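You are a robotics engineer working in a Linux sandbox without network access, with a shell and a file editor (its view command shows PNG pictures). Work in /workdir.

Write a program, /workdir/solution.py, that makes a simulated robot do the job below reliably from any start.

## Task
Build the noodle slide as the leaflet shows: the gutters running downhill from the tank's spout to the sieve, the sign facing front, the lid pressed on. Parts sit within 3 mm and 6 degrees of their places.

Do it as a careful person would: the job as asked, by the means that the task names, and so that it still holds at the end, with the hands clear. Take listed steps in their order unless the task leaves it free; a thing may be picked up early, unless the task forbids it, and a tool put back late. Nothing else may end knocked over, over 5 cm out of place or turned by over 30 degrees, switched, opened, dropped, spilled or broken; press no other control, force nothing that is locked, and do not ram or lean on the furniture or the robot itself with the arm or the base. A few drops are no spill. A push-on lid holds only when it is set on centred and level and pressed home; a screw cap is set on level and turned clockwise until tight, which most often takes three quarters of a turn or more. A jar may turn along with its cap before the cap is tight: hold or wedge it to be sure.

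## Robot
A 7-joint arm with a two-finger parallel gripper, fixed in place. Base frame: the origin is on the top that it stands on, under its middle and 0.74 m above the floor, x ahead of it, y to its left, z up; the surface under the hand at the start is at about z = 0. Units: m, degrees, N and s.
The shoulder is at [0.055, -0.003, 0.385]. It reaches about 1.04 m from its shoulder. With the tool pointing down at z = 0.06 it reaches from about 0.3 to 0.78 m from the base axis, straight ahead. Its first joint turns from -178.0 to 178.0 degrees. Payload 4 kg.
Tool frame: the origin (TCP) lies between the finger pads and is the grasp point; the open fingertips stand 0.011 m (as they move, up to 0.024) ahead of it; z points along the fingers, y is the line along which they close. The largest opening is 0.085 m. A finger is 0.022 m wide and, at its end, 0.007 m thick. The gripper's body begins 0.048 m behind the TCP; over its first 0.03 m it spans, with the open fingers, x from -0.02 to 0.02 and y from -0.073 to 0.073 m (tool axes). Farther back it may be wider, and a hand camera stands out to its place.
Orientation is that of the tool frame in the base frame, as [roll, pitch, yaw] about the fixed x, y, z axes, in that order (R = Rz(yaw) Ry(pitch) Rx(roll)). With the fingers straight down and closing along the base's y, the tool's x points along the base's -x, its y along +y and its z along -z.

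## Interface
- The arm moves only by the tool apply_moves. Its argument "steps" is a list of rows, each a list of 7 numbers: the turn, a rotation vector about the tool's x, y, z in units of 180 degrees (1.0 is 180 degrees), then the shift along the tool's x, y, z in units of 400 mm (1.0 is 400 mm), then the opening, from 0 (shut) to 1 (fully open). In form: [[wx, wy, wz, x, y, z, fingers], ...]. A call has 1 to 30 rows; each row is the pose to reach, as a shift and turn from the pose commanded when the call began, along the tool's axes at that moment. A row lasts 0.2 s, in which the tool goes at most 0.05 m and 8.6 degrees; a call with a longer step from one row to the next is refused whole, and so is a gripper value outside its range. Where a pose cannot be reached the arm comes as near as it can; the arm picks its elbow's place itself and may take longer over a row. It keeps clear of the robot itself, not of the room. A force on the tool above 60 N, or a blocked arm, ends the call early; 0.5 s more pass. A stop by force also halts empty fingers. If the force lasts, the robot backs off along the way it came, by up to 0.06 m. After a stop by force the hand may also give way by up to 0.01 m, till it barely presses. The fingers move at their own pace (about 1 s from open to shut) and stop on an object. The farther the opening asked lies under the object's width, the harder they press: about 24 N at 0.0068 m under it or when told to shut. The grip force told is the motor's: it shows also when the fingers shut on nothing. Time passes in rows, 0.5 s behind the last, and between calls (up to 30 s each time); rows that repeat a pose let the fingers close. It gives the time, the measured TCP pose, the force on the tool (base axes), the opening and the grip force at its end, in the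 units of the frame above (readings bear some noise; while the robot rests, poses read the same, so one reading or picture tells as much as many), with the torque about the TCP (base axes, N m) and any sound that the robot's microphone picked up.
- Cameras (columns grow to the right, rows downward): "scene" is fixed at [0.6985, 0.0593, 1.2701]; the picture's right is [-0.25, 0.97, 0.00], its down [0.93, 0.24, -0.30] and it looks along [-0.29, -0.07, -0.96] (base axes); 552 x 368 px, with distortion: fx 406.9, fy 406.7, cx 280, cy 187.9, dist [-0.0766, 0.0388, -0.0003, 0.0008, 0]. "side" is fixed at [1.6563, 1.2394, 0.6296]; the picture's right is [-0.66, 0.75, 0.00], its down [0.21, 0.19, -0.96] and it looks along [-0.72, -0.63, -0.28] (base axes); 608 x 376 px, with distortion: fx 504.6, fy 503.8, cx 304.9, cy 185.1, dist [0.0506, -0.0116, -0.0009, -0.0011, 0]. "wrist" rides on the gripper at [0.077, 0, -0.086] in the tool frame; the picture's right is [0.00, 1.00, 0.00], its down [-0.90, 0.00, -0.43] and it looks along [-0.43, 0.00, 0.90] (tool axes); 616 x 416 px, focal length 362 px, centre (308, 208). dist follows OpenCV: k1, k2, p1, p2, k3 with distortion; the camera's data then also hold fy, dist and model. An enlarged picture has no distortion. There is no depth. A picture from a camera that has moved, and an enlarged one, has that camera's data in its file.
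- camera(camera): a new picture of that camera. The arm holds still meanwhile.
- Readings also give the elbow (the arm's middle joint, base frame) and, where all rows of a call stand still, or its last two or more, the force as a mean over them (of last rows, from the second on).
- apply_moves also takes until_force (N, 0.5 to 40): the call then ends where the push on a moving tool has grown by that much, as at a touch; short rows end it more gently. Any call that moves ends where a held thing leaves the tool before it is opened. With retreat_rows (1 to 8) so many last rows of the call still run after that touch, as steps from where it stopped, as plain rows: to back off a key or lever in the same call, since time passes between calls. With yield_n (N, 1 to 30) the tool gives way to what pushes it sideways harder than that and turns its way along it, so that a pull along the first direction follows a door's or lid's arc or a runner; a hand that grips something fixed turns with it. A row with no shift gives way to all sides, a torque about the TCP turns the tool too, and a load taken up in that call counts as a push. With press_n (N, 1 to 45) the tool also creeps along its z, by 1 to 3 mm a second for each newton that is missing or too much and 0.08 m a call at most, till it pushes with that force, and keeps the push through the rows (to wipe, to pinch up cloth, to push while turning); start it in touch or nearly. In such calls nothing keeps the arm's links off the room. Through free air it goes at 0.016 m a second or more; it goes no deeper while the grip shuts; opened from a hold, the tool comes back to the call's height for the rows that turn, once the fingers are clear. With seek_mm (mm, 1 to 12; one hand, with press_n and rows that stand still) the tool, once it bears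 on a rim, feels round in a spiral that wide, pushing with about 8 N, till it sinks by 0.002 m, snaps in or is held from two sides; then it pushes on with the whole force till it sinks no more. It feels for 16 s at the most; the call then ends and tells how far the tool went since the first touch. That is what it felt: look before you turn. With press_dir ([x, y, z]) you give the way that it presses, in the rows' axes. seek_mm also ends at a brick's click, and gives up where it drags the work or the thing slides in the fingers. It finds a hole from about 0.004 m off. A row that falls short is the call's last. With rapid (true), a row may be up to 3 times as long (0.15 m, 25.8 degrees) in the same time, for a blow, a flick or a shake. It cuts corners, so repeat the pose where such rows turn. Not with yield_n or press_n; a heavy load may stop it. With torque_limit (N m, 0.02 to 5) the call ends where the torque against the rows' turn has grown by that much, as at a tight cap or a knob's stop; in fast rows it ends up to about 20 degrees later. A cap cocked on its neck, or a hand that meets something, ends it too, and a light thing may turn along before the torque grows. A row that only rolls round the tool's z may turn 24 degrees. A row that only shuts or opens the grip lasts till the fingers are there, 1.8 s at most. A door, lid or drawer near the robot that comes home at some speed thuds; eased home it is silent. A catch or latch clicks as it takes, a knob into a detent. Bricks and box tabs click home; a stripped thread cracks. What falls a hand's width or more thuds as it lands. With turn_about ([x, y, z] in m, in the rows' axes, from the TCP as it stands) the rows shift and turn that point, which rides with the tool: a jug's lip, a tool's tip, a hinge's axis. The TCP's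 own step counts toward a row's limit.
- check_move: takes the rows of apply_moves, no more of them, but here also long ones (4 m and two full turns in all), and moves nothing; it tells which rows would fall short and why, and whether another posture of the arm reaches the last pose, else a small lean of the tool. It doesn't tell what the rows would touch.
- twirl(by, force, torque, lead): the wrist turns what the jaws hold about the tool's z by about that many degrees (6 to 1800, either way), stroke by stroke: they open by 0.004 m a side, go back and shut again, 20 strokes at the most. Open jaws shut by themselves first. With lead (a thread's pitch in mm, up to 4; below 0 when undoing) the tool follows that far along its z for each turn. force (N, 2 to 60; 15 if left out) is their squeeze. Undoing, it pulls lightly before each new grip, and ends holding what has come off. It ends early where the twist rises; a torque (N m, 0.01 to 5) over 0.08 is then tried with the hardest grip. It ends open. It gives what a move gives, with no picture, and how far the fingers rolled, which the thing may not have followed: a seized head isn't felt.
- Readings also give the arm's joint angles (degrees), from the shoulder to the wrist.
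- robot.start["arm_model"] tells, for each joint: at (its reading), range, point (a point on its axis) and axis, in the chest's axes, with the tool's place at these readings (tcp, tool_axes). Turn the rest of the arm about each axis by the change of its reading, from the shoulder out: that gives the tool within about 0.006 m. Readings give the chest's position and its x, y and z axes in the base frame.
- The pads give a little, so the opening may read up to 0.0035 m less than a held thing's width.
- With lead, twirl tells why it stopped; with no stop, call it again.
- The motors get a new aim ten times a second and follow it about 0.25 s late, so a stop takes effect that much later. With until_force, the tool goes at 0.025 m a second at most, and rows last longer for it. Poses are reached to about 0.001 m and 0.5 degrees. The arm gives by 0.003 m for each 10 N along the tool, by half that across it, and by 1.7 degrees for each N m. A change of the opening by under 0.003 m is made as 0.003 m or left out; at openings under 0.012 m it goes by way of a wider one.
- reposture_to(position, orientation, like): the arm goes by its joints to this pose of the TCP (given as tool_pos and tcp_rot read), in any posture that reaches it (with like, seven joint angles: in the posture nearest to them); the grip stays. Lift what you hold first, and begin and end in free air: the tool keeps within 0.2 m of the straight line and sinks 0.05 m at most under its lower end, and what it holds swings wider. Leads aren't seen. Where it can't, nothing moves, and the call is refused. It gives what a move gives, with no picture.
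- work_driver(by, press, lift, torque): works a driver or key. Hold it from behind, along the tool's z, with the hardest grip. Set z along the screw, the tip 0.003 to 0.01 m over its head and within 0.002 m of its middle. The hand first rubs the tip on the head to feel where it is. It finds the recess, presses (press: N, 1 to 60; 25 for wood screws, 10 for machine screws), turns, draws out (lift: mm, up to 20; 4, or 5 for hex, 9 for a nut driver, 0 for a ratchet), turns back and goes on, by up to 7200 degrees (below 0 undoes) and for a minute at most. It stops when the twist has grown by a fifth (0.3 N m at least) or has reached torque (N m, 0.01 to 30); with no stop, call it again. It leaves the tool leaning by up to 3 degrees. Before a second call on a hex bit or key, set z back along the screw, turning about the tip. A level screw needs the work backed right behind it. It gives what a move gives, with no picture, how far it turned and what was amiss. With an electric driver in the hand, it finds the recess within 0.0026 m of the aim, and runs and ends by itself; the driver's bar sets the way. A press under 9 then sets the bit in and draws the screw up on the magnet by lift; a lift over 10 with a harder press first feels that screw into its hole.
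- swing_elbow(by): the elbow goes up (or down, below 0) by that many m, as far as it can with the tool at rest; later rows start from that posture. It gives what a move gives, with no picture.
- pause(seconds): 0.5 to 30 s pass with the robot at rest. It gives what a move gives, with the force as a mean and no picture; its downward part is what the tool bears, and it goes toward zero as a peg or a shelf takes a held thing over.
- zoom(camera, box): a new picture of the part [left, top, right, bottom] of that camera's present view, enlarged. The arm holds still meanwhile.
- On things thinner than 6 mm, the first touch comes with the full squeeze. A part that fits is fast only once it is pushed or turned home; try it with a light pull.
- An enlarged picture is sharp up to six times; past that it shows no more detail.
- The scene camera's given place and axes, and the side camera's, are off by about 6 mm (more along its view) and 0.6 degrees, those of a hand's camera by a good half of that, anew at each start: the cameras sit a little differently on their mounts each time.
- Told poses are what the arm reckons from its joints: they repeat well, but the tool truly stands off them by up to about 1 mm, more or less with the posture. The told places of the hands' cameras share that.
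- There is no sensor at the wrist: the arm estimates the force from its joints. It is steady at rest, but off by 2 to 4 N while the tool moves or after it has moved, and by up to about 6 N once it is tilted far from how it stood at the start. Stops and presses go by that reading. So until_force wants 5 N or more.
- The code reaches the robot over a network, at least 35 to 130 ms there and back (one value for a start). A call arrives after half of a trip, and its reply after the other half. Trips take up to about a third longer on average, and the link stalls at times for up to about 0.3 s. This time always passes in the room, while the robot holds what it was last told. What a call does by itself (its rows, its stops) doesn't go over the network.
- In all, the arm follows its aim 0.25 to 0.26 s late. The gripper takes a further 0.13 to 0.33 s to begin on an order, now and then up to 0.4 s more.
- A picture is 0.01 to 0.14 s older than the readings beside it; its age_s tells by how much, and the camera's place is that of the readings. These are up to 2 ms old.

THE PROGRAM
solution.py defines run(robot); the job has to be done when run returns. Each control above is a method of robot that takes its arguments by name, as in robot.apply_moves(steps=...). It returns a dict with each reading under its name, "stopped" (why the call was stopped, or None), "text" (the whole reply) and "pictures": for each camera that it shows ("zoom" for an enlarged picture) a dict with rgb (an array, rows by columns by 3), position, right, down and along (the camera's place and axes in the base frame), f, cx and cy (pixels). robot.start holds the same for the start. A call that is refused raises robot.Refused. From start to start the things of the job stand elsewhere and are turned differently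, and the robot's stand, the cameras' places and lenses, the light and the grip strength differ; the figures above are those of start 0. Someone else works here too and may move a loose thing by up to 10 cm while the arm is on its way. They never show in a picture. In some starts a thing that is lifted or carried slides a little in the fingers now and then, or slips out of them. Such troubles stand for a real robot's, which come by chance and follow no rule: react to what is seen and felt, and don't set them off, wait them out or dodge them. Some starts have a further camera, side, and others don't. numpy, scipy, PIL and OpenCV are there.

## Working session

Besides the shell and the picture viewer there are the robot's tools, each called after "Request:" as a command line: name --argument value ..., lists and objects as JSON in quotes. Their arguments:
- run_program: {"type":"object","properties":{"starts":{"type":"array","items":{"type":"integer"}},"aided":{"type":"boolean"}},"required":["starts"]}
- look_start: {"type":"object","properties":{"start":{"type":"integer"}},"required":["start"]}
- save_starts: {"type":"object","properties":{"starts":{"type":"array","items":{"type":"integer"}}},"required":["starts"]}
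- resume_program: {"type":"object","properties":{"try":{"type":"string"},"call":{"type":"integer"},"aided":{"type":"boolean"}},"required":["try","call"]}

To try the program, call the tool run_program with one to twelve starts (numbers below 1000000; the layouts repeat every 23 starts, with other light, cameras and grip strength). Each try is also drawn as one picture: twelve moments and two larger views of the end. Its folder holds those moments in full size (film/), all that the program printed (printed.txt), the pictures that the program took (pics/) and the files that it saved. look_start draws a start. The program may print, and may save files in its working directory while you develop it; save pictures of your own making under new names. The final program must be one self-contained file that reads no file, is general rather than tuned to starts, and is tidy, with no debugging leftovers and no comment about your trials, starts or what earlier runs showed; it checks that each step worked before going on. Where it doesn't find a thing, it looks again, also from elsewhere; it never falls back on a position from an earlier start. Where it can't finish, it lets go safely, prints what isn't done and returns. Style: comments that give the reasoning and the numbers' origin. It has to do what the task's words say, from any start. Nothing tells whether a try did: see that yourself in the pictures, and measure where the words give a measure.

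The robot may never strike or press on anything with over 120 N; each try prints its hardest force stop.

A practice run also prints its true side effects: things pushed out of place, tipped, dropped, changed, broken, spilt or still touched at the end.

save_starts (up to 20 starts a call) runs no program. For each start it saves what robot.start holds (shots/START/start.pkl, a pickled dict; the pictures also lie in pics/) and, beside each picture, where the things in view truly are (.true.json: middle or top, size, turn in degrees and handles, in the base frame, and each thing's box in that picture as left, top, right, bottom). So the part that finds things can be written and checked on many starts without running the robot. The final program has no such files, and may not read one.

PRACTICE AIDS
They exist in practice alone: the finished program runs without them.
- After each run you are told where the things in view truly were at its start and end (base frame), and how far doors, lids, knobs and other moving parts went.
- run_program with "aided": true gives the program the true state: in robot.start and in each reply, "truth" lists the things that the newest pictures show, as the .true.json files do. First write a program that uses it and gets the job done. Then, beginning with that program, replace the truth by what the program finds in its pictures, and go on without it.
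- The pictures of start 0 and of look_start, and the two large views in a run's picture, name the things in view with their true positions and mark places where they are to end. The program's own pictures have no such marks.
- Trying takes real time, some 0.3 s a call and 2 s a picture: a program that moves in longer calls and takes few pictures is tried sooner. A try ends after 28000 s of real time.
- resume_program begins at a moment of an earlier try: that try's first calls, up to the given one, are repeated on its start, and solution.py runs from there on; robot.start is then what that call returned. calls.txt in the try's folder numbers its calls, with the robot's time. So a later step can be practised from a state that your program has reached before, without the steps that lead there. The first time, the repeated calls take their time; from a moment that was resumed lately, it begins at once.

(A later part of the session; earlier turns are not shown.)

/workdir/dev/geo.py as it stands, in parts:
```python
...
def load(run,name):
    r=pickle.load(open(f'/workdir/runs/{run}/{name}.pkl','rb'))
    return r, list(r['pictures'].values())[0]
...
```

```bash
cd /workdir && cat src/j_job.py dev/hook.py
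```

```text
# -------------------------------------------------------------------- the job

# Spreads, as for `fit`. Along the tool's axes, a load sits as it was taken, or has slid between the pads.
HELD, SLID = (0.7, 1, 0.5, 0.7, 0.7, 2), (6, 1.5, 6, 2, 6, 6)
LEANING, SEATED, SWAYING = (10, 10, 1.5, 2, 2, 10), (1, 1, 1, 0.5, 0.5, 2), (2, 2, 0.3, 0.3, 0.3, 2)
AWKWARD = 9  # from this cost of a direct move on, a new grip on the way may be better
TRIES = 8  # troubles that one step may have


class Step:
    """One part's place: in the frame of the part that carries it, and how deep it goes in (mm)."""

    def __init__(self, shape, where, base, frame, depth):
        self.shape, self.where, self.base, self.frame, self.depth = shape, where, base, frame, depth
        self.part, self.troubles = None, []


def on_top(pole):
    return shift(z=pole.height - TENON * MM)


def leaflet_steps():
    cups = [Step(CUP, "in its ring", None, at_mm(*ring, BOARD_TOP), 6) for ring in CUP_RINGS]
    tub = Step(TUB, "in its ring", None, at_mm(*TUB_RING, BOARD_TOP), 6)
    sieve = Step(SIEVE, "in the tub", tub, at_mm(z=14), 22)
    poles = {rings: Step(POLES[rings], "in its hole", None, at_mm(*hole, BOARD_TOP - TENON), TENON)
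             for rings, hole in POLE_HOLES.items()}

    def on_pole(shape, rings, downhill):
        frame = on_top(POLES[rings]) @ turn("z", downhill)
        return Step(shape, f"on the {rings}-ring pole", poles[rings], frame, TENON)

    gutters = [on_pole(GUTTER, rings, downhill) for rings, downhill in enumerate((180, 180, -90, 0, 0), 1)]
    tank = on_pole(TANK, 6, 0)
    sign = Step(SIGN, "in its hole", None, at_mm(*SIGN_HOLE, BOARD_TOP - TENON), TENON)
    lid = Step(LID, "pressed on the tank", tank, at_mm(z=73), 7)
    return [*cups, tub, sieve, *poles.values(), *gutters, tank, sign, lid]


class Job(Bench):
    def __init__(self, robot):
        super().__init__(robot)
        self.steps = leaflet_steps()
        self.held, self.grip = None, None
        self.shunned = []  # tool poses at which taking or putting down went wrong

    def built(self):
        return [step.part for step in self.steps if step.part]

    def seat(self, step):
        carrier = step.base.part if step.base else self.board
        return carrier and Seat(carrier, step.frame, step.depth)

    # ---- choosing

    def free_spots(self, thing):
        """The four roomiest places on the table that are well within reach."""
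        others, spots = Obstacles(self.without(thing, self.table)), []
        grid = itertools.product(*(np.arange(low + 0.1, high - 0.1, 0.02) for low, high in self.area.T))
        rooms = {spot: others.ball_gaps(np.array([[*spot, 0.02]]), np.array([0.13])).min()
                 for spot in grid if 0.32 < np.linalg.norm(spot - SHOULDER[:2]) < 0.6}
        for spot in sorted(rooms, key=rooms.get, reverse=True):
            if len(spots) < 4 and all(np.linalg.norm(np.subtract(spot, other)) > 0.13 for other in spots):
                spots.append(spot)
        return spots

    def spare_seats(self, thing):
        """Free places where a part can be put down for a new grip; upright ones cost least."""
        shape, holes = thing.shape, []
        if shape is SIGN:  # its peg turns freely in a pole's hole, and its collar covers that
            holes = [(RACK_SIGN_HOLE, 0), (RACK_SIGN_HOLE, 90), *itertools.product(RACK_HOLES, range(0, 180, 30))]
        elif shape.turns == 4:
            holes = [(hole, 0) for hole in RACK_HOLES]
        seats = [Seat(self.rack, at_mm(*hole, RACK_TOP - TENON) @ turn("z", yaw), TENON, 3)
                 for hole, yaw in holes if self.rack]
        if shape in (GUTTER, TANK):
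            seats += [Seat(pole, on_top(pole.shape) @ turn("z", yaw), TENON, 4)
                      for pole in self.built() if pole.shape.turns == 4 for yaw in range(0, 360, 90)]
        # Let go with a lean well short of their tipping angle, the squat parts right themselves.
        leans = {GUTTER: (-20, 20), CUP: [25], LID: (20, 40), SIEVE: (20, 40), TUB: (20, 40), TANK: []}
        sides = resting(shape, [way for way in lying_ways(shape) if lean(way) < 120])
        for spot, yaw in itertools.product(self.free_spots(thing), range(0, 360, 30)):
            place = shift(*spot) @ turn("z", yaw)
            seats += [Seat(self.table, place @ shift(*-apply(way, shape.centre)[:2]) @ way, cost=5) for way in sides]
            if shape in leans:
                seats.append(upright := Seat(self.table, place, cost=3))
                seats += [Seat(self.table, place @ way, cost=4, rest=upright)
                          for way in resting(shape, [turn("x", angle) for angle in leans[shape]])]
        others = {carrier: Obstacles(self.without(thing, carrier)) for carrier in {seat.carrier for seat in seats}}
        return [seat for seat in seats if all(others[seat.carrier].part_gaps(shape, each.pose).min() > 4 * MM
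                                              for each in {seat, seat.rest})]

    def choose(self, step, goal):
        """A part, its grip and the seat to take it to: the goal or, failing that, a stop on the way."""
        loose = [thing for thing in self.parts(step.shape) if thing not in self.built()]
        if not loose:
            raise Trouble("it isn't to be found")
        # One that has fallen comes first: it may be in the way, and the slide grows over it.
        for fallen, detour in itertools.product((True, False), (False, True)):
            options = [(*way, thing) for thing in loose if thing.fallen == fallen and (way := plan(
                step.shape, grips(step.shape, not (fallen or detour)), thing.pose, [goal],
                self.spare_seats(thing) if detour else [], Obstacles(self.without(thing)), self.shunned))]
            if options:
                cost, grip, seat, _, thing = min(options, key=lambda option: option[0])
                if detour or cost < AWKWARD:
                    return thing, grip, seat
        raise Trouble("there is no way to take hold of it")

    # ---- taking

    def look_again(self, thing, guesses):
        """Fits a loose part to a new picture; tells how far it was off, or forgets it if it isn't there."""
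        before = thing.pose
        quality = self.refine(thing, [self.look()], LEANING if thing.fallen else RESTING, guesses)
        if quality < (LIKELY if thing.close_up else SURE):
            self.things.remove(thing)
            raise Trouble("it isn't where it was")
        thing.pose = nearest_alike(thing.shape, thing.pose, before)
        return apart(before, thing.pose)

    def pick(self, thing, grip):
        """Takes the part; tells whether that worked, or whether its grip has to be chosen anew."""
        arm, self.grip = self.arm, grip
        arm.set_fingers(grip.opening)
        arm.travel(thing.pose @ grip.pose @ shift(z=-HOVER), self.things, self.area)
        distance, angle = self.look_again(thing, lookalikes(thing))
        if distance > 6 * MM or angle > 12:
            return False
        tool = thing.pose @ grip.pose
        arm.go(tool @ shift(z=-HOVER))
        if arm.feel(tool, 8, 0.005):
            raise Trouble("the hand touched something on its way in")
        if self.look_again(thing, [thing.pose])[0] > 4 * MM:
            self.back_off()
            return False
        arm.set_fingers(0)
        if not max(grip.width - 5, 1) < arm.gap < grip.width + 4:
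            raise Trouble("the fingers didn't close on it")
        # The pads draw the part in to their middle.
        load = inverse(arm.tool) @ thing.pose
        self.held, arm.load = thing, Thing(thing.shape, shift(y=-(load @ grip.pose)[1, 3]) @ load)
        arm.go(raised(arm.aim, 0.03), 0.008)
        self.check_load()
        if apart(thing.pose @ grip.pose, arm.tool)[0] > 9 * MM:  # it has slid too far to be carried
            self.set_down()
            return False
        return True

    def check_load(self):
        """Measures how the part sits in the fingers; returns the picture."""
        view, arm, thing = self.look(), self.arm, self.held
        thing.pose = before = arm.tool @ arm.load.pose
        quality = self.refine(thing, [view], HELD, axes=arm.tool[:3, :3])
        # It may have slid up or down, or swung about the line between the pads.
        for enough, drops, pitches in ((0.8, (-6, 0, 5, 10, 16), (0, -6, 6)),
                                       (0.6, range(-14, 45, 7), (0, -15, 15, -30, 30))):
            if quality < enough:
                guesses = [raised(arm.tool @ turn("y", pitch) @ arm.load.pose, -drop * MM)
                           for drop in drops for pitch in pitches]
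                quality = self.refine(thing, [view], HELD, guesses, SLID, arm.tool[:3, :3])
        if quality < LIKELY:
            raise Trouble("it isn't in the fingers as it was")
        thing.pose = nearest_alike(thing.shape, thing.pose, before)
        arm.load.pose = inverse(arm.tool) @ thing.pose
        return view

    # ---- putting

    def move_board(self, frame, riders):
        for part in riders:
            part.pose = frame @ inverse(self.board.pose) @ part.pose
        self.board.pose = frame

    def check_carrier(self, carrier, view):
        """Fits what carries a seat to the picture that shows the load, so that the camera's errors cancel."""
        if carrier is self.rack:
            self.refine(carrier, [view], SEATED)
        elif carrier is not self.table:
            self.move_board(self.board_home, self.built())
            poles = [part for part in self.built() if part.shape.turns == 4]
            fit([self.board, *poles], [view], self.things, (2, 2, 0.5, 0.1, 0.1, 0.5), (4, 2.5, 1.5, 1))
            share, count = agreement(self.board, [view], self.things)
            fitted, self.board.pose = self.board.pose, self.board_home
            self.move_board(fitted, [part for part in self.built() if part not in poles])
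            if share < 0.2 and count > 100:
                raise Trouble("the board has moved")
            if carrier.shape is TANK:  # it may sway a little on its tall pole
                carrier.pose = next(self.seat(step).pose for step in self.steps if step.part is carrier)
                self.refine(carrier, [view], SWAYING)

    def grip_to_let_go(self):
        width = self.grip.width
        return Grip(inverse(self.arm.load.pose), width, min(round(width) + 8, self.grip.opening))

    def back_off(self):
        self.arm.go(self.arm.aim @ shift(z=-HOVER), 0.012)

    def release(self):
        arm, opening = self.arm, self.grip_to_let_go().opening
        arm.load = self.held = None
        arm.set_fingers(opening)
        self.back_off()

    def set_down(self):
        """Lowers the load onto whatever is below it, and lets go."""
        self.arm.feel(raised(self.arm.aim, -self.arm.tool[2, 3]), 8, 0.004)
        self.held.pose = self.arm.tool @ self.arm.load.pose
        self.release()

    def put(self, seats):
        """Puts the load into the best of these seats for the way it sits in the hand."""
        arm, thing = self.arm, self.held
        way = plan(thing.shape, [self.grip_to_let_go()], None, seats, [], Obstacles(self.without(thing)), self.shunned)
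        if not way:
            raise Trouble("the hand can't put it there as it holds it")
        seat, variant = way[2:]
        above, tool = (seat.depth + 6) * MM, seat.pose @ variant @ inverse(arm.load.pose)
        self.shunned[-1:] = [tool]
        # It stops short by more than the part is likely to have slid on the way.
        arm.travel(raised(tool, above + 0.022), self.without(thing), self.area)
        # A square peg that doesn't go in may be turned a little against its hole.
        for yaw, seek in ((0, False), (0, True), (5, False), (-5, False), (10, False), (-10, True)):
            for _ in range(4):
                self.check_carrier(seat.carrier, self.check_load())
                place = seat.pose @ turn("z", yaw) @ variant
                tool = place @ inverse(arm.load.pose)
                if np.isinf(reach(tool[None])[0] + crowding(tool, self.grip_to_let_go(), Obstacles(self.without(thing)))):
                    raise Trouble("the hand can't put it there as it holds it")
                distance, angle = apart(raised(place, above), thing.pose)
                arm.go(raised(tool, above))
                if distance < 2 * MM and angle < 1:
                    break
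            if self.push_home(seat, place, seek):
                break
            arm.go(raised(place, above + 0.005) @ inverse(arm.load.pose), 0.008)
        else:
            raise Trouble("it doesn't go in")
        self.release()
        thing.pose, thing.fallen, thing.close_up = seat.rest.pose, lean(seat.rest.pose) > 10, False
        if seat.carrier is not self.table:
            view = self.look()
            self.check_carrier(seat.carrier, view)
            thing.pose = seat.pose
            if self.refine(thing, [view], SEATED) < LIKELY or not is_at(thing, seat.pose):
                raise Trouble("it isn't in its place")
            thing.pose = seat.pose

    def push_home(self, seat, place, seek):
        """Lowers the load till it bears on something; tells whether it got as far as `place`."""
        def short():
            return (arm.tool @ arm.load.pose - place)[2, 3] / MM

        arm, pegged = self.arm, seat.depth == TENON
        tool = place @ inverse(arm.load.pose)
        force = 14 if pegged else 8  # a peg's taper needs a push to draw it in
        arm.feel(raised(tool, -0.012), force, 0.002)
        if not seat.depth:
            return True
        if self.held.shape is LID:
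            arm.feel(raised(tool, -0.025), 35, 0.002)  # push fits take up to 30 N
        elif seek and short() > 2.5:
            arm.seek(force)
        if short() < -2.5:  # it has slid up between the pads, so the hand's height tells nothing
            self.check_load()
        return short() < (4 if pegged else 2.5)

    # ---- the whole job

    def do(self, step):
        for _ in range(8):
            goal = self.seat(step)
            thing, grip, seat = self.choose(step, goal)
            self.shunned.append(thing.pose @ grip.pose)  # it stays in the list if trouble comes
            taken = self.pick(thing, grip)
            if taken:
                self.put([seat])
            self.shunned.pop()
            if taken and seat is goal:
                step.part = thing
                return
        raise Trouble("it doesn't stay in the fingers or where it is")

    def empty_hand(self):
        """Puts down what the hand may still hold, at a free place if it can, and backs off."""
        arm = self.arm
        arm.call("pause", seconds=3)  # what is falling comes to rest
        if self.held and arm.gap >= 1:
            self.shunned.append(arm.tool)
            with contextlib.suppress(Trouble):
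                self.put(self.spare_seats(self.held))
                self.shunned.pop()
        if self.held and arm.gap >= 1:
            self.set_down()
        elif self.held:
            self.things.remove(self.held)
            arm.load = self.held = None
        elif self.grip and arm.tool[2, 3] < 0.4:
            arm.set_fingers(self.grip.opening)
            self.back_off()

    def take_stock(self):
        """Looks over the whole table, finds what is new or has moved, and notes which steps are done."""
        views, shares = self.sweep(), {}
        if self.board_home is not None:
            self.move_board(self.board_home, self.built())
        for thing in self.parts() + self.parts(BOARD):
            share, count = agreement(thing, views, self.things)
            shares[thing] = share if count > 30 else SURE
        for step in reversed(self.steps):  # what carries a part in its place is in its own place too
            if step.base and shares.get(step.part, 0) >= SURE:
                shares[step.base.part] = SURE
        gone = [thing for thing, share in shares.items() if share < LIKELY]
        self.things = self.without(*gone)
        self.survey(views, gone + [Thing(step.shape, seat.pose) for step in self.steps if (seat := self.seat(step))])
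        for thing in self.built():
            if LIKELY <= shares.get(thing, 0) < SURE:
                thing.fallen = True
                self.inspect(thing, views)
        for step in self.steps:
            seat = self.seat(step)
            step.part = next((thing for thing in self.parts(step.shape) if seat and is_at(thing, seat.pose)), None)
            if step.part:
                step.part.pose, step.part.fallen = seat.pose, False

    def build(self):
        """Works through the steps; after any trouble, and at the end, it takes stock."""
        checked = False
        while True:
            step = next((step for step in self.steps if not step.part), None)
            troubles = (step or self.steps[-1]).troubles
            if checked and not step or len(troubles) >= TRIES:
                return
            try:
                if checked:
                    self.do(step)
                    checked = step is not self.steps[-1]
                else:
                    self.empty_hand()
                    self.take_stock()
                    checked = self.sweeps > 1 or not self.missing()
            except Trouble as trouble:
                troubles.append(str(trouble))
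                checked = False


def is_at(thing, frame):
    """Whether a part sits in this place, within the job's 3 mm and a little within its 6 degrees."""
    step = inverse(frame) @ nearest_alike(thing.shape, thing.pose, frame)
    centre = thing.shape.centre
    return np.linalg.norm(apply(step, centre) - centre) < 3 * MM and apart(step, np.eye(4))[1] < 5


def run(robot):
    job = Job(robot)
    job.build()
    undone = [step for step in job.steps if not step.part]
    if undone:
        with contextlib.suppress(Trouble):
            job.empty_hand()
    for step in undone:
        print(f"Not done: the {step.shape.name} {step.where}.", *step.troubles[-1:])


# ===== development harness
import pickle as _pk, time as _tm, traceback as _tb
_LOG=open('log.txt','w'); _STATE=[]; _N=[0]; _JOB=[None]; _TRUTH=[None]
np.set_printoptions(precision=4,suppress=True,linewidth=200)
def log(*a): print(*a,file=_LOG,flush=True)
def _fmt(T):
    t=twist(T); return '['+' '.join(f'{x*1e3:.1f}' for x in t[:3])+' | '+' '.join(f'{x:.1f}' for x in np.degrees(t[3:]))+']'
def _delta(a,b):
    return '['+' '.join(f'{x*1e3:.1f}' for x in (b-a)[:3,3])+' | '+' '.join(f'{x:.1f}' for x in np.degrees(Rotation.from_matrix(b[:3,:3]@a[:3,:3].T).as_rotvec()))+']'
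_TN={'board':'slide board','gutter':'bamboo gutter','tub':'wooden tub','sieve':'noodle sieve','cup':'dipping cup'}
_TN.update({f'{k+1}-ring pole':w+' ring bamboo pole' for k,w in enumerate('one two three four five six'.split())})
def _err(th):
    c=[t for t in _TRUTH[0] or [] if t['name']==_TN.get(th.shape.name)]
    if not c: return ''
    t=min(c,key=lambda t:np.linalg.norm(th.middle-t['centre'])); yaw=np.degrees(np.arctan2(th.pose[1,0],th.pose[0,0]))-t['yaw']; n=th.shape.turns
    return f" TRUE-err {np.round((th.middle-t['centre'])*1e3,1)} yaw {wrap(yaw*n)/n if n else 0:.1f} tilt {t['tilt']}"
class _Proxy:
    def __init__(s,r): s.r=r; s.start=r.start; s.Refused=r.Refused
    def __getattr__(s,name):
        def call(**kw):
            _N[0]+=1; r=getattr(s.r,name)(**kw)
            if r.get('truth'): _TRUTH[0]=r['truth']
            if name=='apply_moves':
                extra=[l for l in r['text'].split('\n') if not l.startswith(('joints allow','chest','mean force','time:','tool_pos','tcp_rot','contact_force','moment','finger_gap','grip_force','joint angles','elbow'))]
                log(f"  #{_N[0]} t={r['time']} n={len(kw['steps'])}",{k:v for k,v in kw.items() if k!='steps'} or '',r['tool_pos'],'F',r['contact_force'],'gap',r['finger_gap'],'q',np.round(r['joint angles']).astype(int),(r['stopped'] or '')[:40],' '.join(x for x in extra if x!=r['stopped'])[:300])
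            else: log(f'  #{_N[0]} {name}',r['text'][:400] if name=='check_move' else '')
            return r
        return call
def _wrap(cls,name,after=None,before=None):
    f=getattr(cls,name,None)
    if f is None: return
    def g(self,*a,**k):
        pre=before(self,*a,**k) if before else None
        try: r=f(self,*a,**k)
        except Trouble as e:
            if not getattr(e,'logged',0): log('!! TROUBLE in',name,e); print('T',_N[0],name,str(e)[:40]); e.logged=1
            raise
        if after: after(self,r,pre,*a,**k)
        return r
    setattr(cls,name,g)
def _snap(s): return dict(things=[(t.shape.name,t.pose.copy()) for t in s.things],mount=s.mount.copy(),tone=s.tone,area=s.area)
def _looked(s,v,pre):
    if _STATE: _STATE[-1]['after']=pre
    _STATE.append(dict(call=_N[0],told=v.told,tool=s.arm.tool,gap=s.arm.gap,load=s.arm.load and (s.arm.load.shape.name,s.arm.load.pose),before=pre,fits=[]))
_wrap(Bench,'look',_looked,_snap)
def _refined(s,r,pre,th,views,*a,**k):
    log('   refine',th.shape.name,f'q={r:.2f}',_delta(pre,th.pose),_err(th))
    if len(views)==1 and (not _STATE[-1]['fits'] or _STATE[-1]['fits'][0][0]==th.shape.name): _STATE[-1]['fits'].append((th.shape.name,pre,th.pose.copy(),r))
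_wrap(Bench,'refine',_refined,lambda s,th,*a,**k:th.pose.copy())
_wrap(Bench,'find',lambda s,r,pre,sh,*a,**k:log('   find',sh.name,r and _fmt(r.pose)))
_wrap(Bench,'measure_board',lambda s,r,pre,v:log('SURVEY mount',_fmt(s.mount),'tone',s.tone,'area',s.area.ravel(),'board',_fmt(s.board.pose),_err(s.board),'cpu',round(_tm.process_time())))
_wrap(Job,'check_carrier',lambda s,r,pre,c,v,*a:log('   board',_delta(s.board_home,s.board.pose),'agree %.2f %d'%agreement(s.board,[v],s.things)))
_wrap(Job,'pick',None,lambda s,th,g,*a:log(' PICK',th.shape.name,_fmt(th.pose),'opening',g.opening,'polar',polar(th.pose@g.pose).round(2)))
_wrap(Job,'put',None,lambda s,seats:log(' PUT',s.held.shape.name,'on',seats and seats[0].carrier.shape.name,len(seats)))
_wrap(Job,'take_stock',lambda s,*a:log('NOTE stock done',len(s.built()),'missing',[x.name for x in s.missing()],'cpu',round(_tm.process_time())),lambda s:log(' STOCK'))
_wrap(Job,'set_down',lambda s,*a:log('NOTE set down')); _wrap(Job,'choose',lambda s,r,pre,st,g:log('NOTE detour',r[2].carrier.shape.name,_fmt(r[2].pose)) if r[2] is not g else None)
_wrap(Job,'empty_hand'); _wrap(Arm,'seek',lambda s,*a:log('NOTE seek',s.stopped))
_wrap(Bench,'search',lambda s,r,pre,sh,v,w,sp,*a:log('NOTE search',sh.name,len(w),'merit %.2f agree %.2f'%(r[0],r[1] or 0),r[2] and _fmt(r[2].pose),_err(r[2]) if r[2] else '') if s.board_home is not None else None)
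_wrap(Job,'do',None,lambda s,st:log('STEP',st.shape.name,st.where,'cpu',round(_tm.process_time())))
_wrap(Arm,'feel',lambda s,r,pre,t,*a,**k:log('   feel',r,'left',_delta(t,s.tool)))
_wrap(Arm,'go',lambda s,r,pre,t,*a,**k:log('   at',_delta(t,s.tool)) if apart(t,s.tool)[0]>.0003 else None)
_wrap(Arm,'travel')
_wrap(Job,'__init__',lambda s,*a:_JOB.__setitem__(0,s))
def _keep(s,r,pre):
    _pk.dump(dict(_snap(s),fallen=[t.fallen for t in s.things],parts=[s.things.index(x.part) if x.part else None for x in s.steps],tool=s.arm.tool,truth=_TRUTH[0]),open(f'stock{_N[0]}.pkl','wb'))
_wrap(Job,'take_stock',_keep)
_wrap(Job,'empty_hand',None,lambda s:_pk.dump(dict(_snap(s),held=s.held and s.things.index(s.held),parts=[s.things.index(x.part) if x.part else None for x in s.steps],sweeps=s.sweeps),open(f'before{_N[0]}.pkl','wb')))
_run=run
def run(robot):
    try: _run(_Proxy(robot))
    except Exception as e: log(_tb.format_exc()); print('EXC',_N[0],repr(e)[:150])
    finally:
        if _STATE: _STATE[-1]['after']=_snap(_JOB[0])
        _pk.dump(_STATE,open('state.pkl','wb')); print('calls',_N[0],'cpu',round(_tm.process_time()))
```

```bash
cd /workdir && ls runs dev && cat dev/odd.py dev/t_choose.py dev/ed.py build.sh && python dev/odd.py runs/017_start 2>&1 | head -120
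```

```text
dev:
_all.py
base.py
boot.pkl
brief.py
cache
cal3.pkl
colours0.pkl
ed.py
f0.txt
f1.txt
geo.py
gmm.py
hook.py
kin.py
lib.py
m_board.py
m_env.py
m_more.py
m_parts.py
metro.py
montage.py
odd.py
rep.py
show.py
t_boot.py
t_choose.py
t_cls.py
t_col.py
t_find.py
t_fing.py
t_hand.py
t_leaf.py
t_motion.py
t_plan.py
t_prof.py
t_train.py
t_train2.py
truth.py
vis.py
x_prec.py
zoomfit.py

runs:
002_start1
003_start1
004_start1
005_start1
006_start1
007_start0
007_start1
007_start2
007_start3
008_start3
009_start3
010_start10
010_start4
010_start5
010_start6
010_start7
010_start8
011_start1
012_start1
013_start1
014_start1
015_start0
015_start2
015_start3
015_start4
016_start0
016_start1
017_start1
017_start2
017_start3
import sys,glob,re,numpy as np
"""odd.py runprefix: only the unusual lines"""
for f in sorted(glob.glob(f'/workdir/runs/{sys.argv[1]}*')):
    print('==',f.split('/')[-1]); k=0; n=0; phase=''
    for l in open(f+'/log.txt').read().split('\n'):
        m=re.match(r'  #(\d+)',l)
        if m:
            n=int(m.group(1))
            if 'heard' in l or 'short' in l or 'left the' in l: print(f' {k} #{n}',phase,l.split(']')[-1][:110])
            continue
        if l.startswith('STEP'): k+=1
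        if l.startswith((' PICK',' PUT')): phase=l.split()[0]
        if l.startswith('Traceback'): break
        odd=l.startswith(('!!','NOTE'))
        m=re.match(r'   refine (.*) q=([-\d.]+) \[(.*?) \| (.*?)\](?:.*TRUE-err \[(.*?)\] yaw (\S+))?',l)
        if m and k:
            d=np.array(m.group(3).split(),float); r=np.array(m.group(4).split(),float); e=np.array((m.group(5) or '0').split(),float)
            odd=float(m.group(2))<.42 or np.abs(d).max()>3 or np.abs(r[:2]).max()>2 or np.abs(e).max()>2 or abs(float(m.group(6) or 0))>3
        m=re.match(r'   board \[(.*?) \| .*agree (\S+)',l)
        if m: odd=np.abs(np.array(m.group(1).split(),float)).max()>1.8 or float(m.group(2))<.45
        m=re.match(r'   feel (\w+) left \[(.*?) \|',l)
        if m: odd=(phase=='PICK')==(m.group(1)=='True') or (phase=='PUT' and not 9<float(m.group(2).split()[2])<15)
        if odd: print(f' {k} #{n}',phase,re.sub(r' +',' ',l).replace('refine ','').replace('TRUE-err','T').replace('-ring pole','p')[:150])
from rep import *
def job_at(name,k):
    r=Run(name); j=Job.__new__(Job); j.steps=leaflet_steps(); j.things=r.things(r.S[9]['before']); j.area=r.final['area']; j.table=j.things[0]; j.shunned=[]
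    j.board=[t for t in j.things if t.shape is BOARD][0]; j.rack=[t for t in j.things if t.shape is RACK][0]; j.board_home=j.board.pose
    for s in j.steps[:k]:
        s.part=[t for t in j.parts(s.shape) if t not in j.built()][0]; s.part.pose=j.seat(s).pose
    return j
def solve(j,step,verbose=True):
    out=[]; t0=time.time()
    for _ in range(4):
        goal=j.seat(step)
        try: th,g,seat=j.choose(step,goal)
        except Trouble as e: out.append('NONE'); break
        a=th.pose@g.pose; c,_,seat,var=plan(th.shape,[g],None,[seat],[],Obstacles(j.without(th)),[]); b=seat.pose@var@g.pose
        r1=route(unpolar(0,.38,.45,0,0,0),a@shift(z=-HOVER),0,g.hand,None,Obstacles(j.things),j.area,0)
        r2=route(raised(a,.03),raised(b,.043),polar(a)[5],hand_shape(round(g.width),round(g.width)),Thing(th.shape,inverse(g.pose)),Obstacles(j.without(th)),j.area,0)
        th.pose=seat.rest.pose; th.fallen=lean(th.pose)>30
        r3=route(b@shift(z=-HOVER),unpolar(0,.38,.45,0,0,0),polar(b)[5],g.hand,None,Obstacles(j.things),j.area,0.44)
        out.append(f'{seat.carrier.shape.name[:6]}/{lean(seat.pose):.0f} w{g.width:.0f} {180-lean(a):.0f}>{180-lean(b):.0f} c{c:.1f}'+''.join('' if r else f' NOROUTE{i+1}' for i,r in enumerate((r1,r2,r3))))
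        if seat is goal: break
    else: out.append('LOOP')
    return ' -> '.join(out)+f' ({time.time()-t0:.0f}s)'
if __name__=='__main__':
    if sys.argv[1]=='sign':
        for n in sys.argv[2:]:
            j=job_at(n,16); print(n,solve(j,j.steps[16]),'| lid',solve(j,j.steps[17]),flush=True)
    else:
        rng=np.random.default_rng(int(sys.argv[1]))
        for k in map(int,sys.argv[2].split(',')):
            n=rng.choice(sys.argv[3:]); j=job_at(n,k); s=j.steps[k]; th=[t for t in j.parts(s.shape) if t not in j.built()][0]
            j.things=[t for t in j.things if t is th or t.shape is not s.shape or t in j.built()]
            ways=lying_ways(s.shape); w=ways[rng.integers(len(ways))]@turn('z',rng.uniform(0,90) if s.shape.turns==4 else 0)
            while True:
                p=shift(rng.uniform(.15,.55),rng.uniform(-.5,.5)); h=26 if (np.abs(apply(inverse(j.board.pose),p[:3,3])[:2])<[.2,.11]).all() else 0
                w0=resting(s.shape,[w],(h+.3,))[0]; th.pose=p@turn('z',rng.uniform(0,360))@shift(*-apply(w0,s.shape.centre)[:2])@w0
                if Obstacles(j.without(th,j.table)).part_gaps(s.shape,raised(th.pose,.0015)).min()>0: break
            th.fallen=True; print(n[-1:],k,s.shape.name,f'lean {lean(w):.0f} at',np.round(th.middle,2),solve(j,s),flush=True)
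def sub(f,a,b,n=1):
    f='/workdir/'+f; s=open(f).read(); assert a in s,(f,a[:60]); open(f,'w').write(s.replace(a,b,n))
def cut(f,a,b,new):
    """replace from the start of a up to (not including) b"""
    f='/workdir/'+f; s=open(f).read(); i=s.index(a); j=s.index(b,i+1) if b else len(s); open(f,'w').write(s[:i]+new+s[j:])
#!/bin/bash
# build.sh [final] [extra.py]
cd /workdir; cat src/*.py > solution.py
if [ "$1" != final ]; then cat dev/hook.py $1 >> solution.py; fi
python3 -c "import ast;ast.parse(open('solution.py').read())" && wc -l solution.py
```

```bash
cd /workdir && python - <<'E'
import pickle
s=pickle.load(open('shots/0/start.pkl','rb'))
print(s.keys())
import pprint; pprint.pprint(s['arm_model'])
E
```

```text
dict_keys(['stopped', 'text', 'time', 'tool_pos', 'tcp_rot', 'contact_force', 'moment', 'finger_gap', 'grip_force', 'joint angles', 'elbow', 'chest position', 'chest axes', 'pictures', 'arm_model'])
{'at': [-61.28, 31.34, 2.97, 80.7, -1.66, 67.96, -115.55],
 'axis': [[0.0, 0.0, 1.0],
          [0.877, 0.4805, 0.0],
          [-0.2499, 0.4561, -0.8541],
          [0.8971, 0.4411, -0.0269],
          [-0.4, 0.8365, 0.3745],
          [0.9021, 0.4314, 0.0],
          [-0.0003, 0.0008, 1.0]],
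 'point': [[0.06, 0.0, -0.1283],
           [0.0553, -0.0026, 0.0],
           [0.1023, -0.1016, 0.1797],
           [0.1606, -0.1947, 0.3592],
           [0.2497, -0.3663, 0.281],
           [0.2922, -0.4548, 0.2414],
           [0.2924, -0.4549, 0.0739]],
 'range': [[-175.0, 175.0],
           [-126.0, 126.0],
           [-175.0, 175.0],
           [2.0, 145.0],
           [-175.0, 175.0],
           [-117.0, 117.0],
           [-175.0, 175.0]],
 'slides': [False, False, False, False, False, False, False],
 'tcp': [0.2924, -0.455, -0.0681],
 'tool_axes': [[-1.0, -0.0001, -0.0003],
               [-0.0001, 1.0, -0.0008],
               [0.0003, -0.0008, -1.0]]}
```

```bash
cd /workdir && python dev/odd.py 017_start 2>&1 | head -150; cat dev/kin.py
```

```text
== 017_start1
 0 #30  NOTE stock done 0 missing [] cpu 18
 1 #34 PICK  cup q=0.01 [2.9 -1.2 -0.0 | 0.0 0.0 -3.0] T [-21.6 -52.7 0.1] yaw 0.0 tilt 0
 1 #34 PICK !! TROUBLE in pick it isn't where it was
 1 #56 PICK NOTE search cup 1 merit 0.58 agree 0.55 [540.6 360.0 0.0 | 0.0 0.0 20.3] T [ 1.7 -1. 0. ] yaw 0.0 tilt 0
 1 #63 PICK NOTE stock done 0 missing [] cpu 20
 18 #436 PUT  stopped in row 13: the held thing left t heard: thud
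 18 #436 PUT !! TROUBLE in travel stopped in row 13: the held thing left the tool; the commanded pose is now the measured one
 18 #456 PUT NOTE search sign 3 merit 0.95 agree 0.68 [325.3 325.2 13.0 | 87.8 -34.2 -32.8] 
 18 #464 PUT NOTE stock done 16 missing [] cpu 66
 19 #464 PUT NOTE detour table [283.7 -645.6 13.1 | 30.3 -113.0 -108.2]
 19 #478 PUT  stopped in row 11: the held thing left t heard: thud
 19 #478 PUT !! TROUBLE in travel stopped in row 11: the held thing left the tool; the commanded pose is now the measured one
 19 #498 PUT NOTE search sign 3 merit 1.07 agree 0.76 [288.8 -655.3 13.1 | 30.0 -113.2 -108.4] 
 19 #505 PUT NOTE stock done 16 missing [] cpu 77
 20 #524 PUT  sign q=0.55 [3.7 -0.6 0.0 | -0.5 -2.5 4.3] 
 20 #528 PUT  feel True left [-0.3 0.1 26.8 | 0.0 0.3 -0.0]
 20 #534 PUT  feel True left [0.2 0.8 26.5 | -0.1 0.2 0.1]
 20 #535 PUT NOTE seek None
 20 #541 PUT  board [0.3 -0.5 0.3 | -0.0 0.0 -0.2] agree 0.00 0
 20 #544 PUT  sign q=0.56 [15.5 1.8 0.5 | 1.5 -13.4 -0.3] 
 20 #544 PUT !! TROUBLE in put the hand can't put it there as it holds it
 20 #550 PUT  sign q=0.65 [-0.4 -20.5 5.1 | -19.0 -0.0 -1.4] 
 20 #581 PUT NOTE stock done 16 missing [] cpu 114
 22 #607 PICK   out of reach, approached as far as the arm can: row 2 (row 2: joint 7 at its end (1 is at the shoulder); sho
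 22 #607 PICK !! TROUBLE in travel the arm doesn't get there
 22 #610 PICK   out of reach, approached as far as the arm can: row 3 (row 3: joint 6, 7 at its end (1 is at the shoulder); 
 22 #610 PICK !! TROUBLE in travel the arm doesn't get there
 22 #612 PICK   out of reach, approached as far as the arm can: row 4 (row 4: joint 6, 7 at its end (1 is at the shoulder); 
 22 #613 PICK   out of reach, approached as far as the arm can: row 3 (row 3: joint 6, 7 at its end (1 is at the shoulder); 
 22 #614 PICK   out of reach, approached as far as the arm can: row 3 (row 3: joint 6, 7 at its end (1 is at the shoulder); 
 22 #614 PICK !! TROUBLE in go the arm doesn't get there
 22 #616 PICK   out of reach, approached as far as the arm can: row 3 (row 3: joint 6, 7 at its end (1 is at the shoulder); 
 22 #617 PICK   out of reach, approached as far as the arm can: row 3 (row 3: joint 6, 7 at its end (1 is at the shoulder); 
 22 #618 PICK   out of reach, approached as far as the arm can: row 3 (row 3: joint 6, 7 at its end (1 is at the shoulder); 
 22 #618 PICK !! TROUBLE in go the arm doesn't get there
 22 #620 PICK   out of reach, approached as far as the arm can: row 3 (row 3: joint 6, 7 at its end (1 is at the shoulder); 
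 22 #621 PICK   out of reach, approached as far as the arm can: row 3 (row 3: joint 6, 7 at its end (1 is at the shoulder); 
 22 #622 PICK   out of reach, approached as far as the arm can: row 2 (row 2: joint 6, 7 at its end (1 is at the shoulder); 
 22 #622 PICK !! TROUBLE in go the arm doesn't get there
 22 #624 PICK   out of reach, approached as far as the arm can: row 3 (row 3: joint 6, 7 at its end (1 is at the shoulder); 
 22 #625 PICK   out of reach, approached as far as the arm can: row 3 (row 3: joint 6, 7 at its end (1 is at the shoulder); 
 22 #626 PICK   out of reach, approached as far as the arm can: row 2 (row 2: joint 6, 7 at its end (1 is at the shoulder); 
 22 #626 PICK !! TROUBLE in go the arm doesn't get there
 22 #628 PICK   out of reach, approached as far as the arm can: row 3 (row 3: joint 6, 7 at its end (1 is at the shoulder); 
 22 #629 PICK   out of reach, approached as far as the arm can: row 1 (row 1: joint 6, 7 at its end (1 is at the shoulder); 
 22 #629 PICK !! TROUBLE in travel a move was refused: row 1 steps farther than a row can; nothing moved
 22 #633 PICK   out of reach, approached as far as the arm can: row 1 (row 1: joint 6, 7 at its end (1 is at the shoulder); 
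 22 #633 PICK !! TROUBLE in travel the arm doesn't get there
== 017_start2
 0 #30  NOTE stock done 0 missing [] cpu 18
 17 #393 PUT NOTE detour table [493.7 -530.6 13.1 | 30.3 -113.0 -108.2]
 17 #405 PUT !! TROUBLE in travel there is no clear way
 17 #406 PUT !! TROUBLE in travel there is no clear way
 17 #407 PUT  feel True left [0.3 -0.5 29.6 | -0.0 0.0 -0.1]
 17 #409 PUT NOTE set down
 17 #429 PUT NOTE stock done 16 missing [] cpu 74
 18 #429 PUT NOTE detour table [293.7 -630.6 13.1 | 30.3 -113.0 -108.2]
 18 #447 PUT  board [0.0 0.0 0.0 | 0.0 0.0 0.0] agree 0.00 0
 18 #449 PUT  board [0.0 0.0 0.0 | 0.0 0.0 0.0] agree 0.00 0
 19 #499 PUT  stopped in row 12: the force on the tool heard: snap
 19 #499 PUT  feel True left [3.7 -3.0 23.7 | -0.6 -0.0 0.3]
 19 #522 PUT NOTE stock done 18 missing [] cpu 94
== 017_start3
 0 #30  NOTE stock done 0 missing [] cpu 18
 16 #400 PUT  feel False left [1.5 -0.5 4.4 | 0.3 -0.3 0.0]
 16 #401 PUT  tank q=0.16 [-0.5 1.3 0.3 | 1.2 0.9 1.0] 
 16 #401 PUT  tank q=0.35 [2.3 -0.5 -14.5 | -0.8 -3.2 -4.7] 
 16 #401 PUT  tank q=0.78 [-18.8 24.4 26.9 | 36.6 20.3 9.1] 
 16 #404 PUT  tank q=0.66 [1.5 2.0 -0.4 | 2.7 -0.7 -1.4] 
 16 #404 PUT  tank q=0.91 [0.6 8.3 2.1 | 6.4 -0.3 -2.7] 
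 16 #408 PUT  feel False left [0.4 -1.6 1.5 | -0.1 0.2 0.0]
 16 #409 PUT  tank q=0.15 [-0.4 -0.2 -0.3 | -0.0 0.3 0.3] 
 16 #409 PUT  tank q=0.24 [-9.5 9.2 0.2 | 10.3 8.7 1.1] 
 16 #409 PUT  tank q=0.24 [0.0 0.1 -0.0 | 0.1 -0.0 -0.3] 
 16 #409 PUT !! TROUBLE in put it isn't in the fingers as it was
 16 #415 PUT  tank q=0.08 [1.1 0.5 0.2 | 0.3 -0.4 -0.4] 
 16 #415 PUT  tank q=0.15 [7.1 -22.8 -14.5 | -9.6 -0.7 2.3] 
 16 #415 PUT  tank q=0.15 [0.1 -0.2 0.1 | -0.1 -0.2 -0.3] 
 16 #415 PUT !! TROUBLE in put it isn't in the fingers as it was
 16 #416 PUT  feel True left [-0.2 -0.7 31.5 | -0.2 0.2 0.1]
 16 #418 PUT NOTE set down
 16 #435 PUT   out of reach, approached as far as the arm can: row 3 (row 3: the arm would meet the robot's body; short by 
 16 #435 PUT !! TROUBLE in travel the arm doesn't get there
 16 #437 PUT   out of reach, approached as far as the arm can: row 2 (row 2: the arm would meet the robot's body; short by 
 16 #437 PUT !! TROUBLE in travel the arm doesn't get there
 16 #439 PUT   out of reach, approached as far as the arm can: row 1 (row 1: the arm would meet the robot's body; short by 
 16 #439 PUT !! TROUBLE in travel the arm doesn't get there
 16 #441 PUT   out of reach, approached as far as the arm can: row 1 (row 1: the arm would meet the robot's body; short by 
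 16 #441 PUT !! TROUBLE in travel the arm doesn't get there
 16 #443 PUT   out of reach, approached as far as the arm can: row 1 (row 1: the arm would meet the robot's body; short by 
 16 #443 PUT !! TROUBLE in travel the arm doesn't get there
 16 #445 PUT   out of reach, approached as far as the arm can: row 1 (row 1: the arm would meet the robot's body; short by 
 16 #445 PUT !! TROUBLE in travel the arm doesn't get there
 16 #447 PUT   out of reach, approached as far as the arm can: row 1 (row 1: the arm would meet the robot's body; short by 
 16 #447 PUT !! TROUBLE in travel the arm doesn't get there
import numpy as np, pickle
from scipy.spatial.transform import Rotation as Rot
class Kin:
    def __init__(s,start):
        m=start['arm_model']; s.at=np.array(m['at']); s.pt=np.array(m['point']); s.ax=np.array(m['axis'])
        s.ax/=np.linalg.norm(s.ax,axis=1)[:,None]
        s.tcp=np.array(m['tcp']); s.R=np.array(m['tool_axes']).T; s.c=np.array(start['chest position']); s.C=np.array(start['chest axes']).T
        s.rng=np.array(m['range'])
    def fk(s,q):
        R=np.eye(3); t=np.zeros(3); P=[];A=[]
        for i in range(7):
            P.append(R@s.pt[i]+t); A.append(R@s.ax[i])
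            Ri=Rot.from_rotvec(s.ax[i]*np.radians(q[i]-s.at[i])).as_matrix()
            t=t+R@(s.pt[i]-Ri@s.pt[i]); R=R@Ri
        return s.c+s.C@(R@s.tcp+t), s.C@R@s.R, s.c+np.array(P)@s.C.T, np.array(A)@s.C.T
if __name__=='__main__':
    np.set_printoptions(precision=4,suppress=True)
    for n in range(12):
        st=pickle.load(open(f'/workdir/shots/{n}/start.pkl','rb'))
        k=Kin(st); print(n,st['tool_pos'],st['tcp_rot'],st['joint angles'],st['chest position'])
        if n<12:
            p,R,P,A=k.fk(np.zeros(7)); print(p,P[0],P[1])
        if n==0: print(R,P,A,sep='\n')
```

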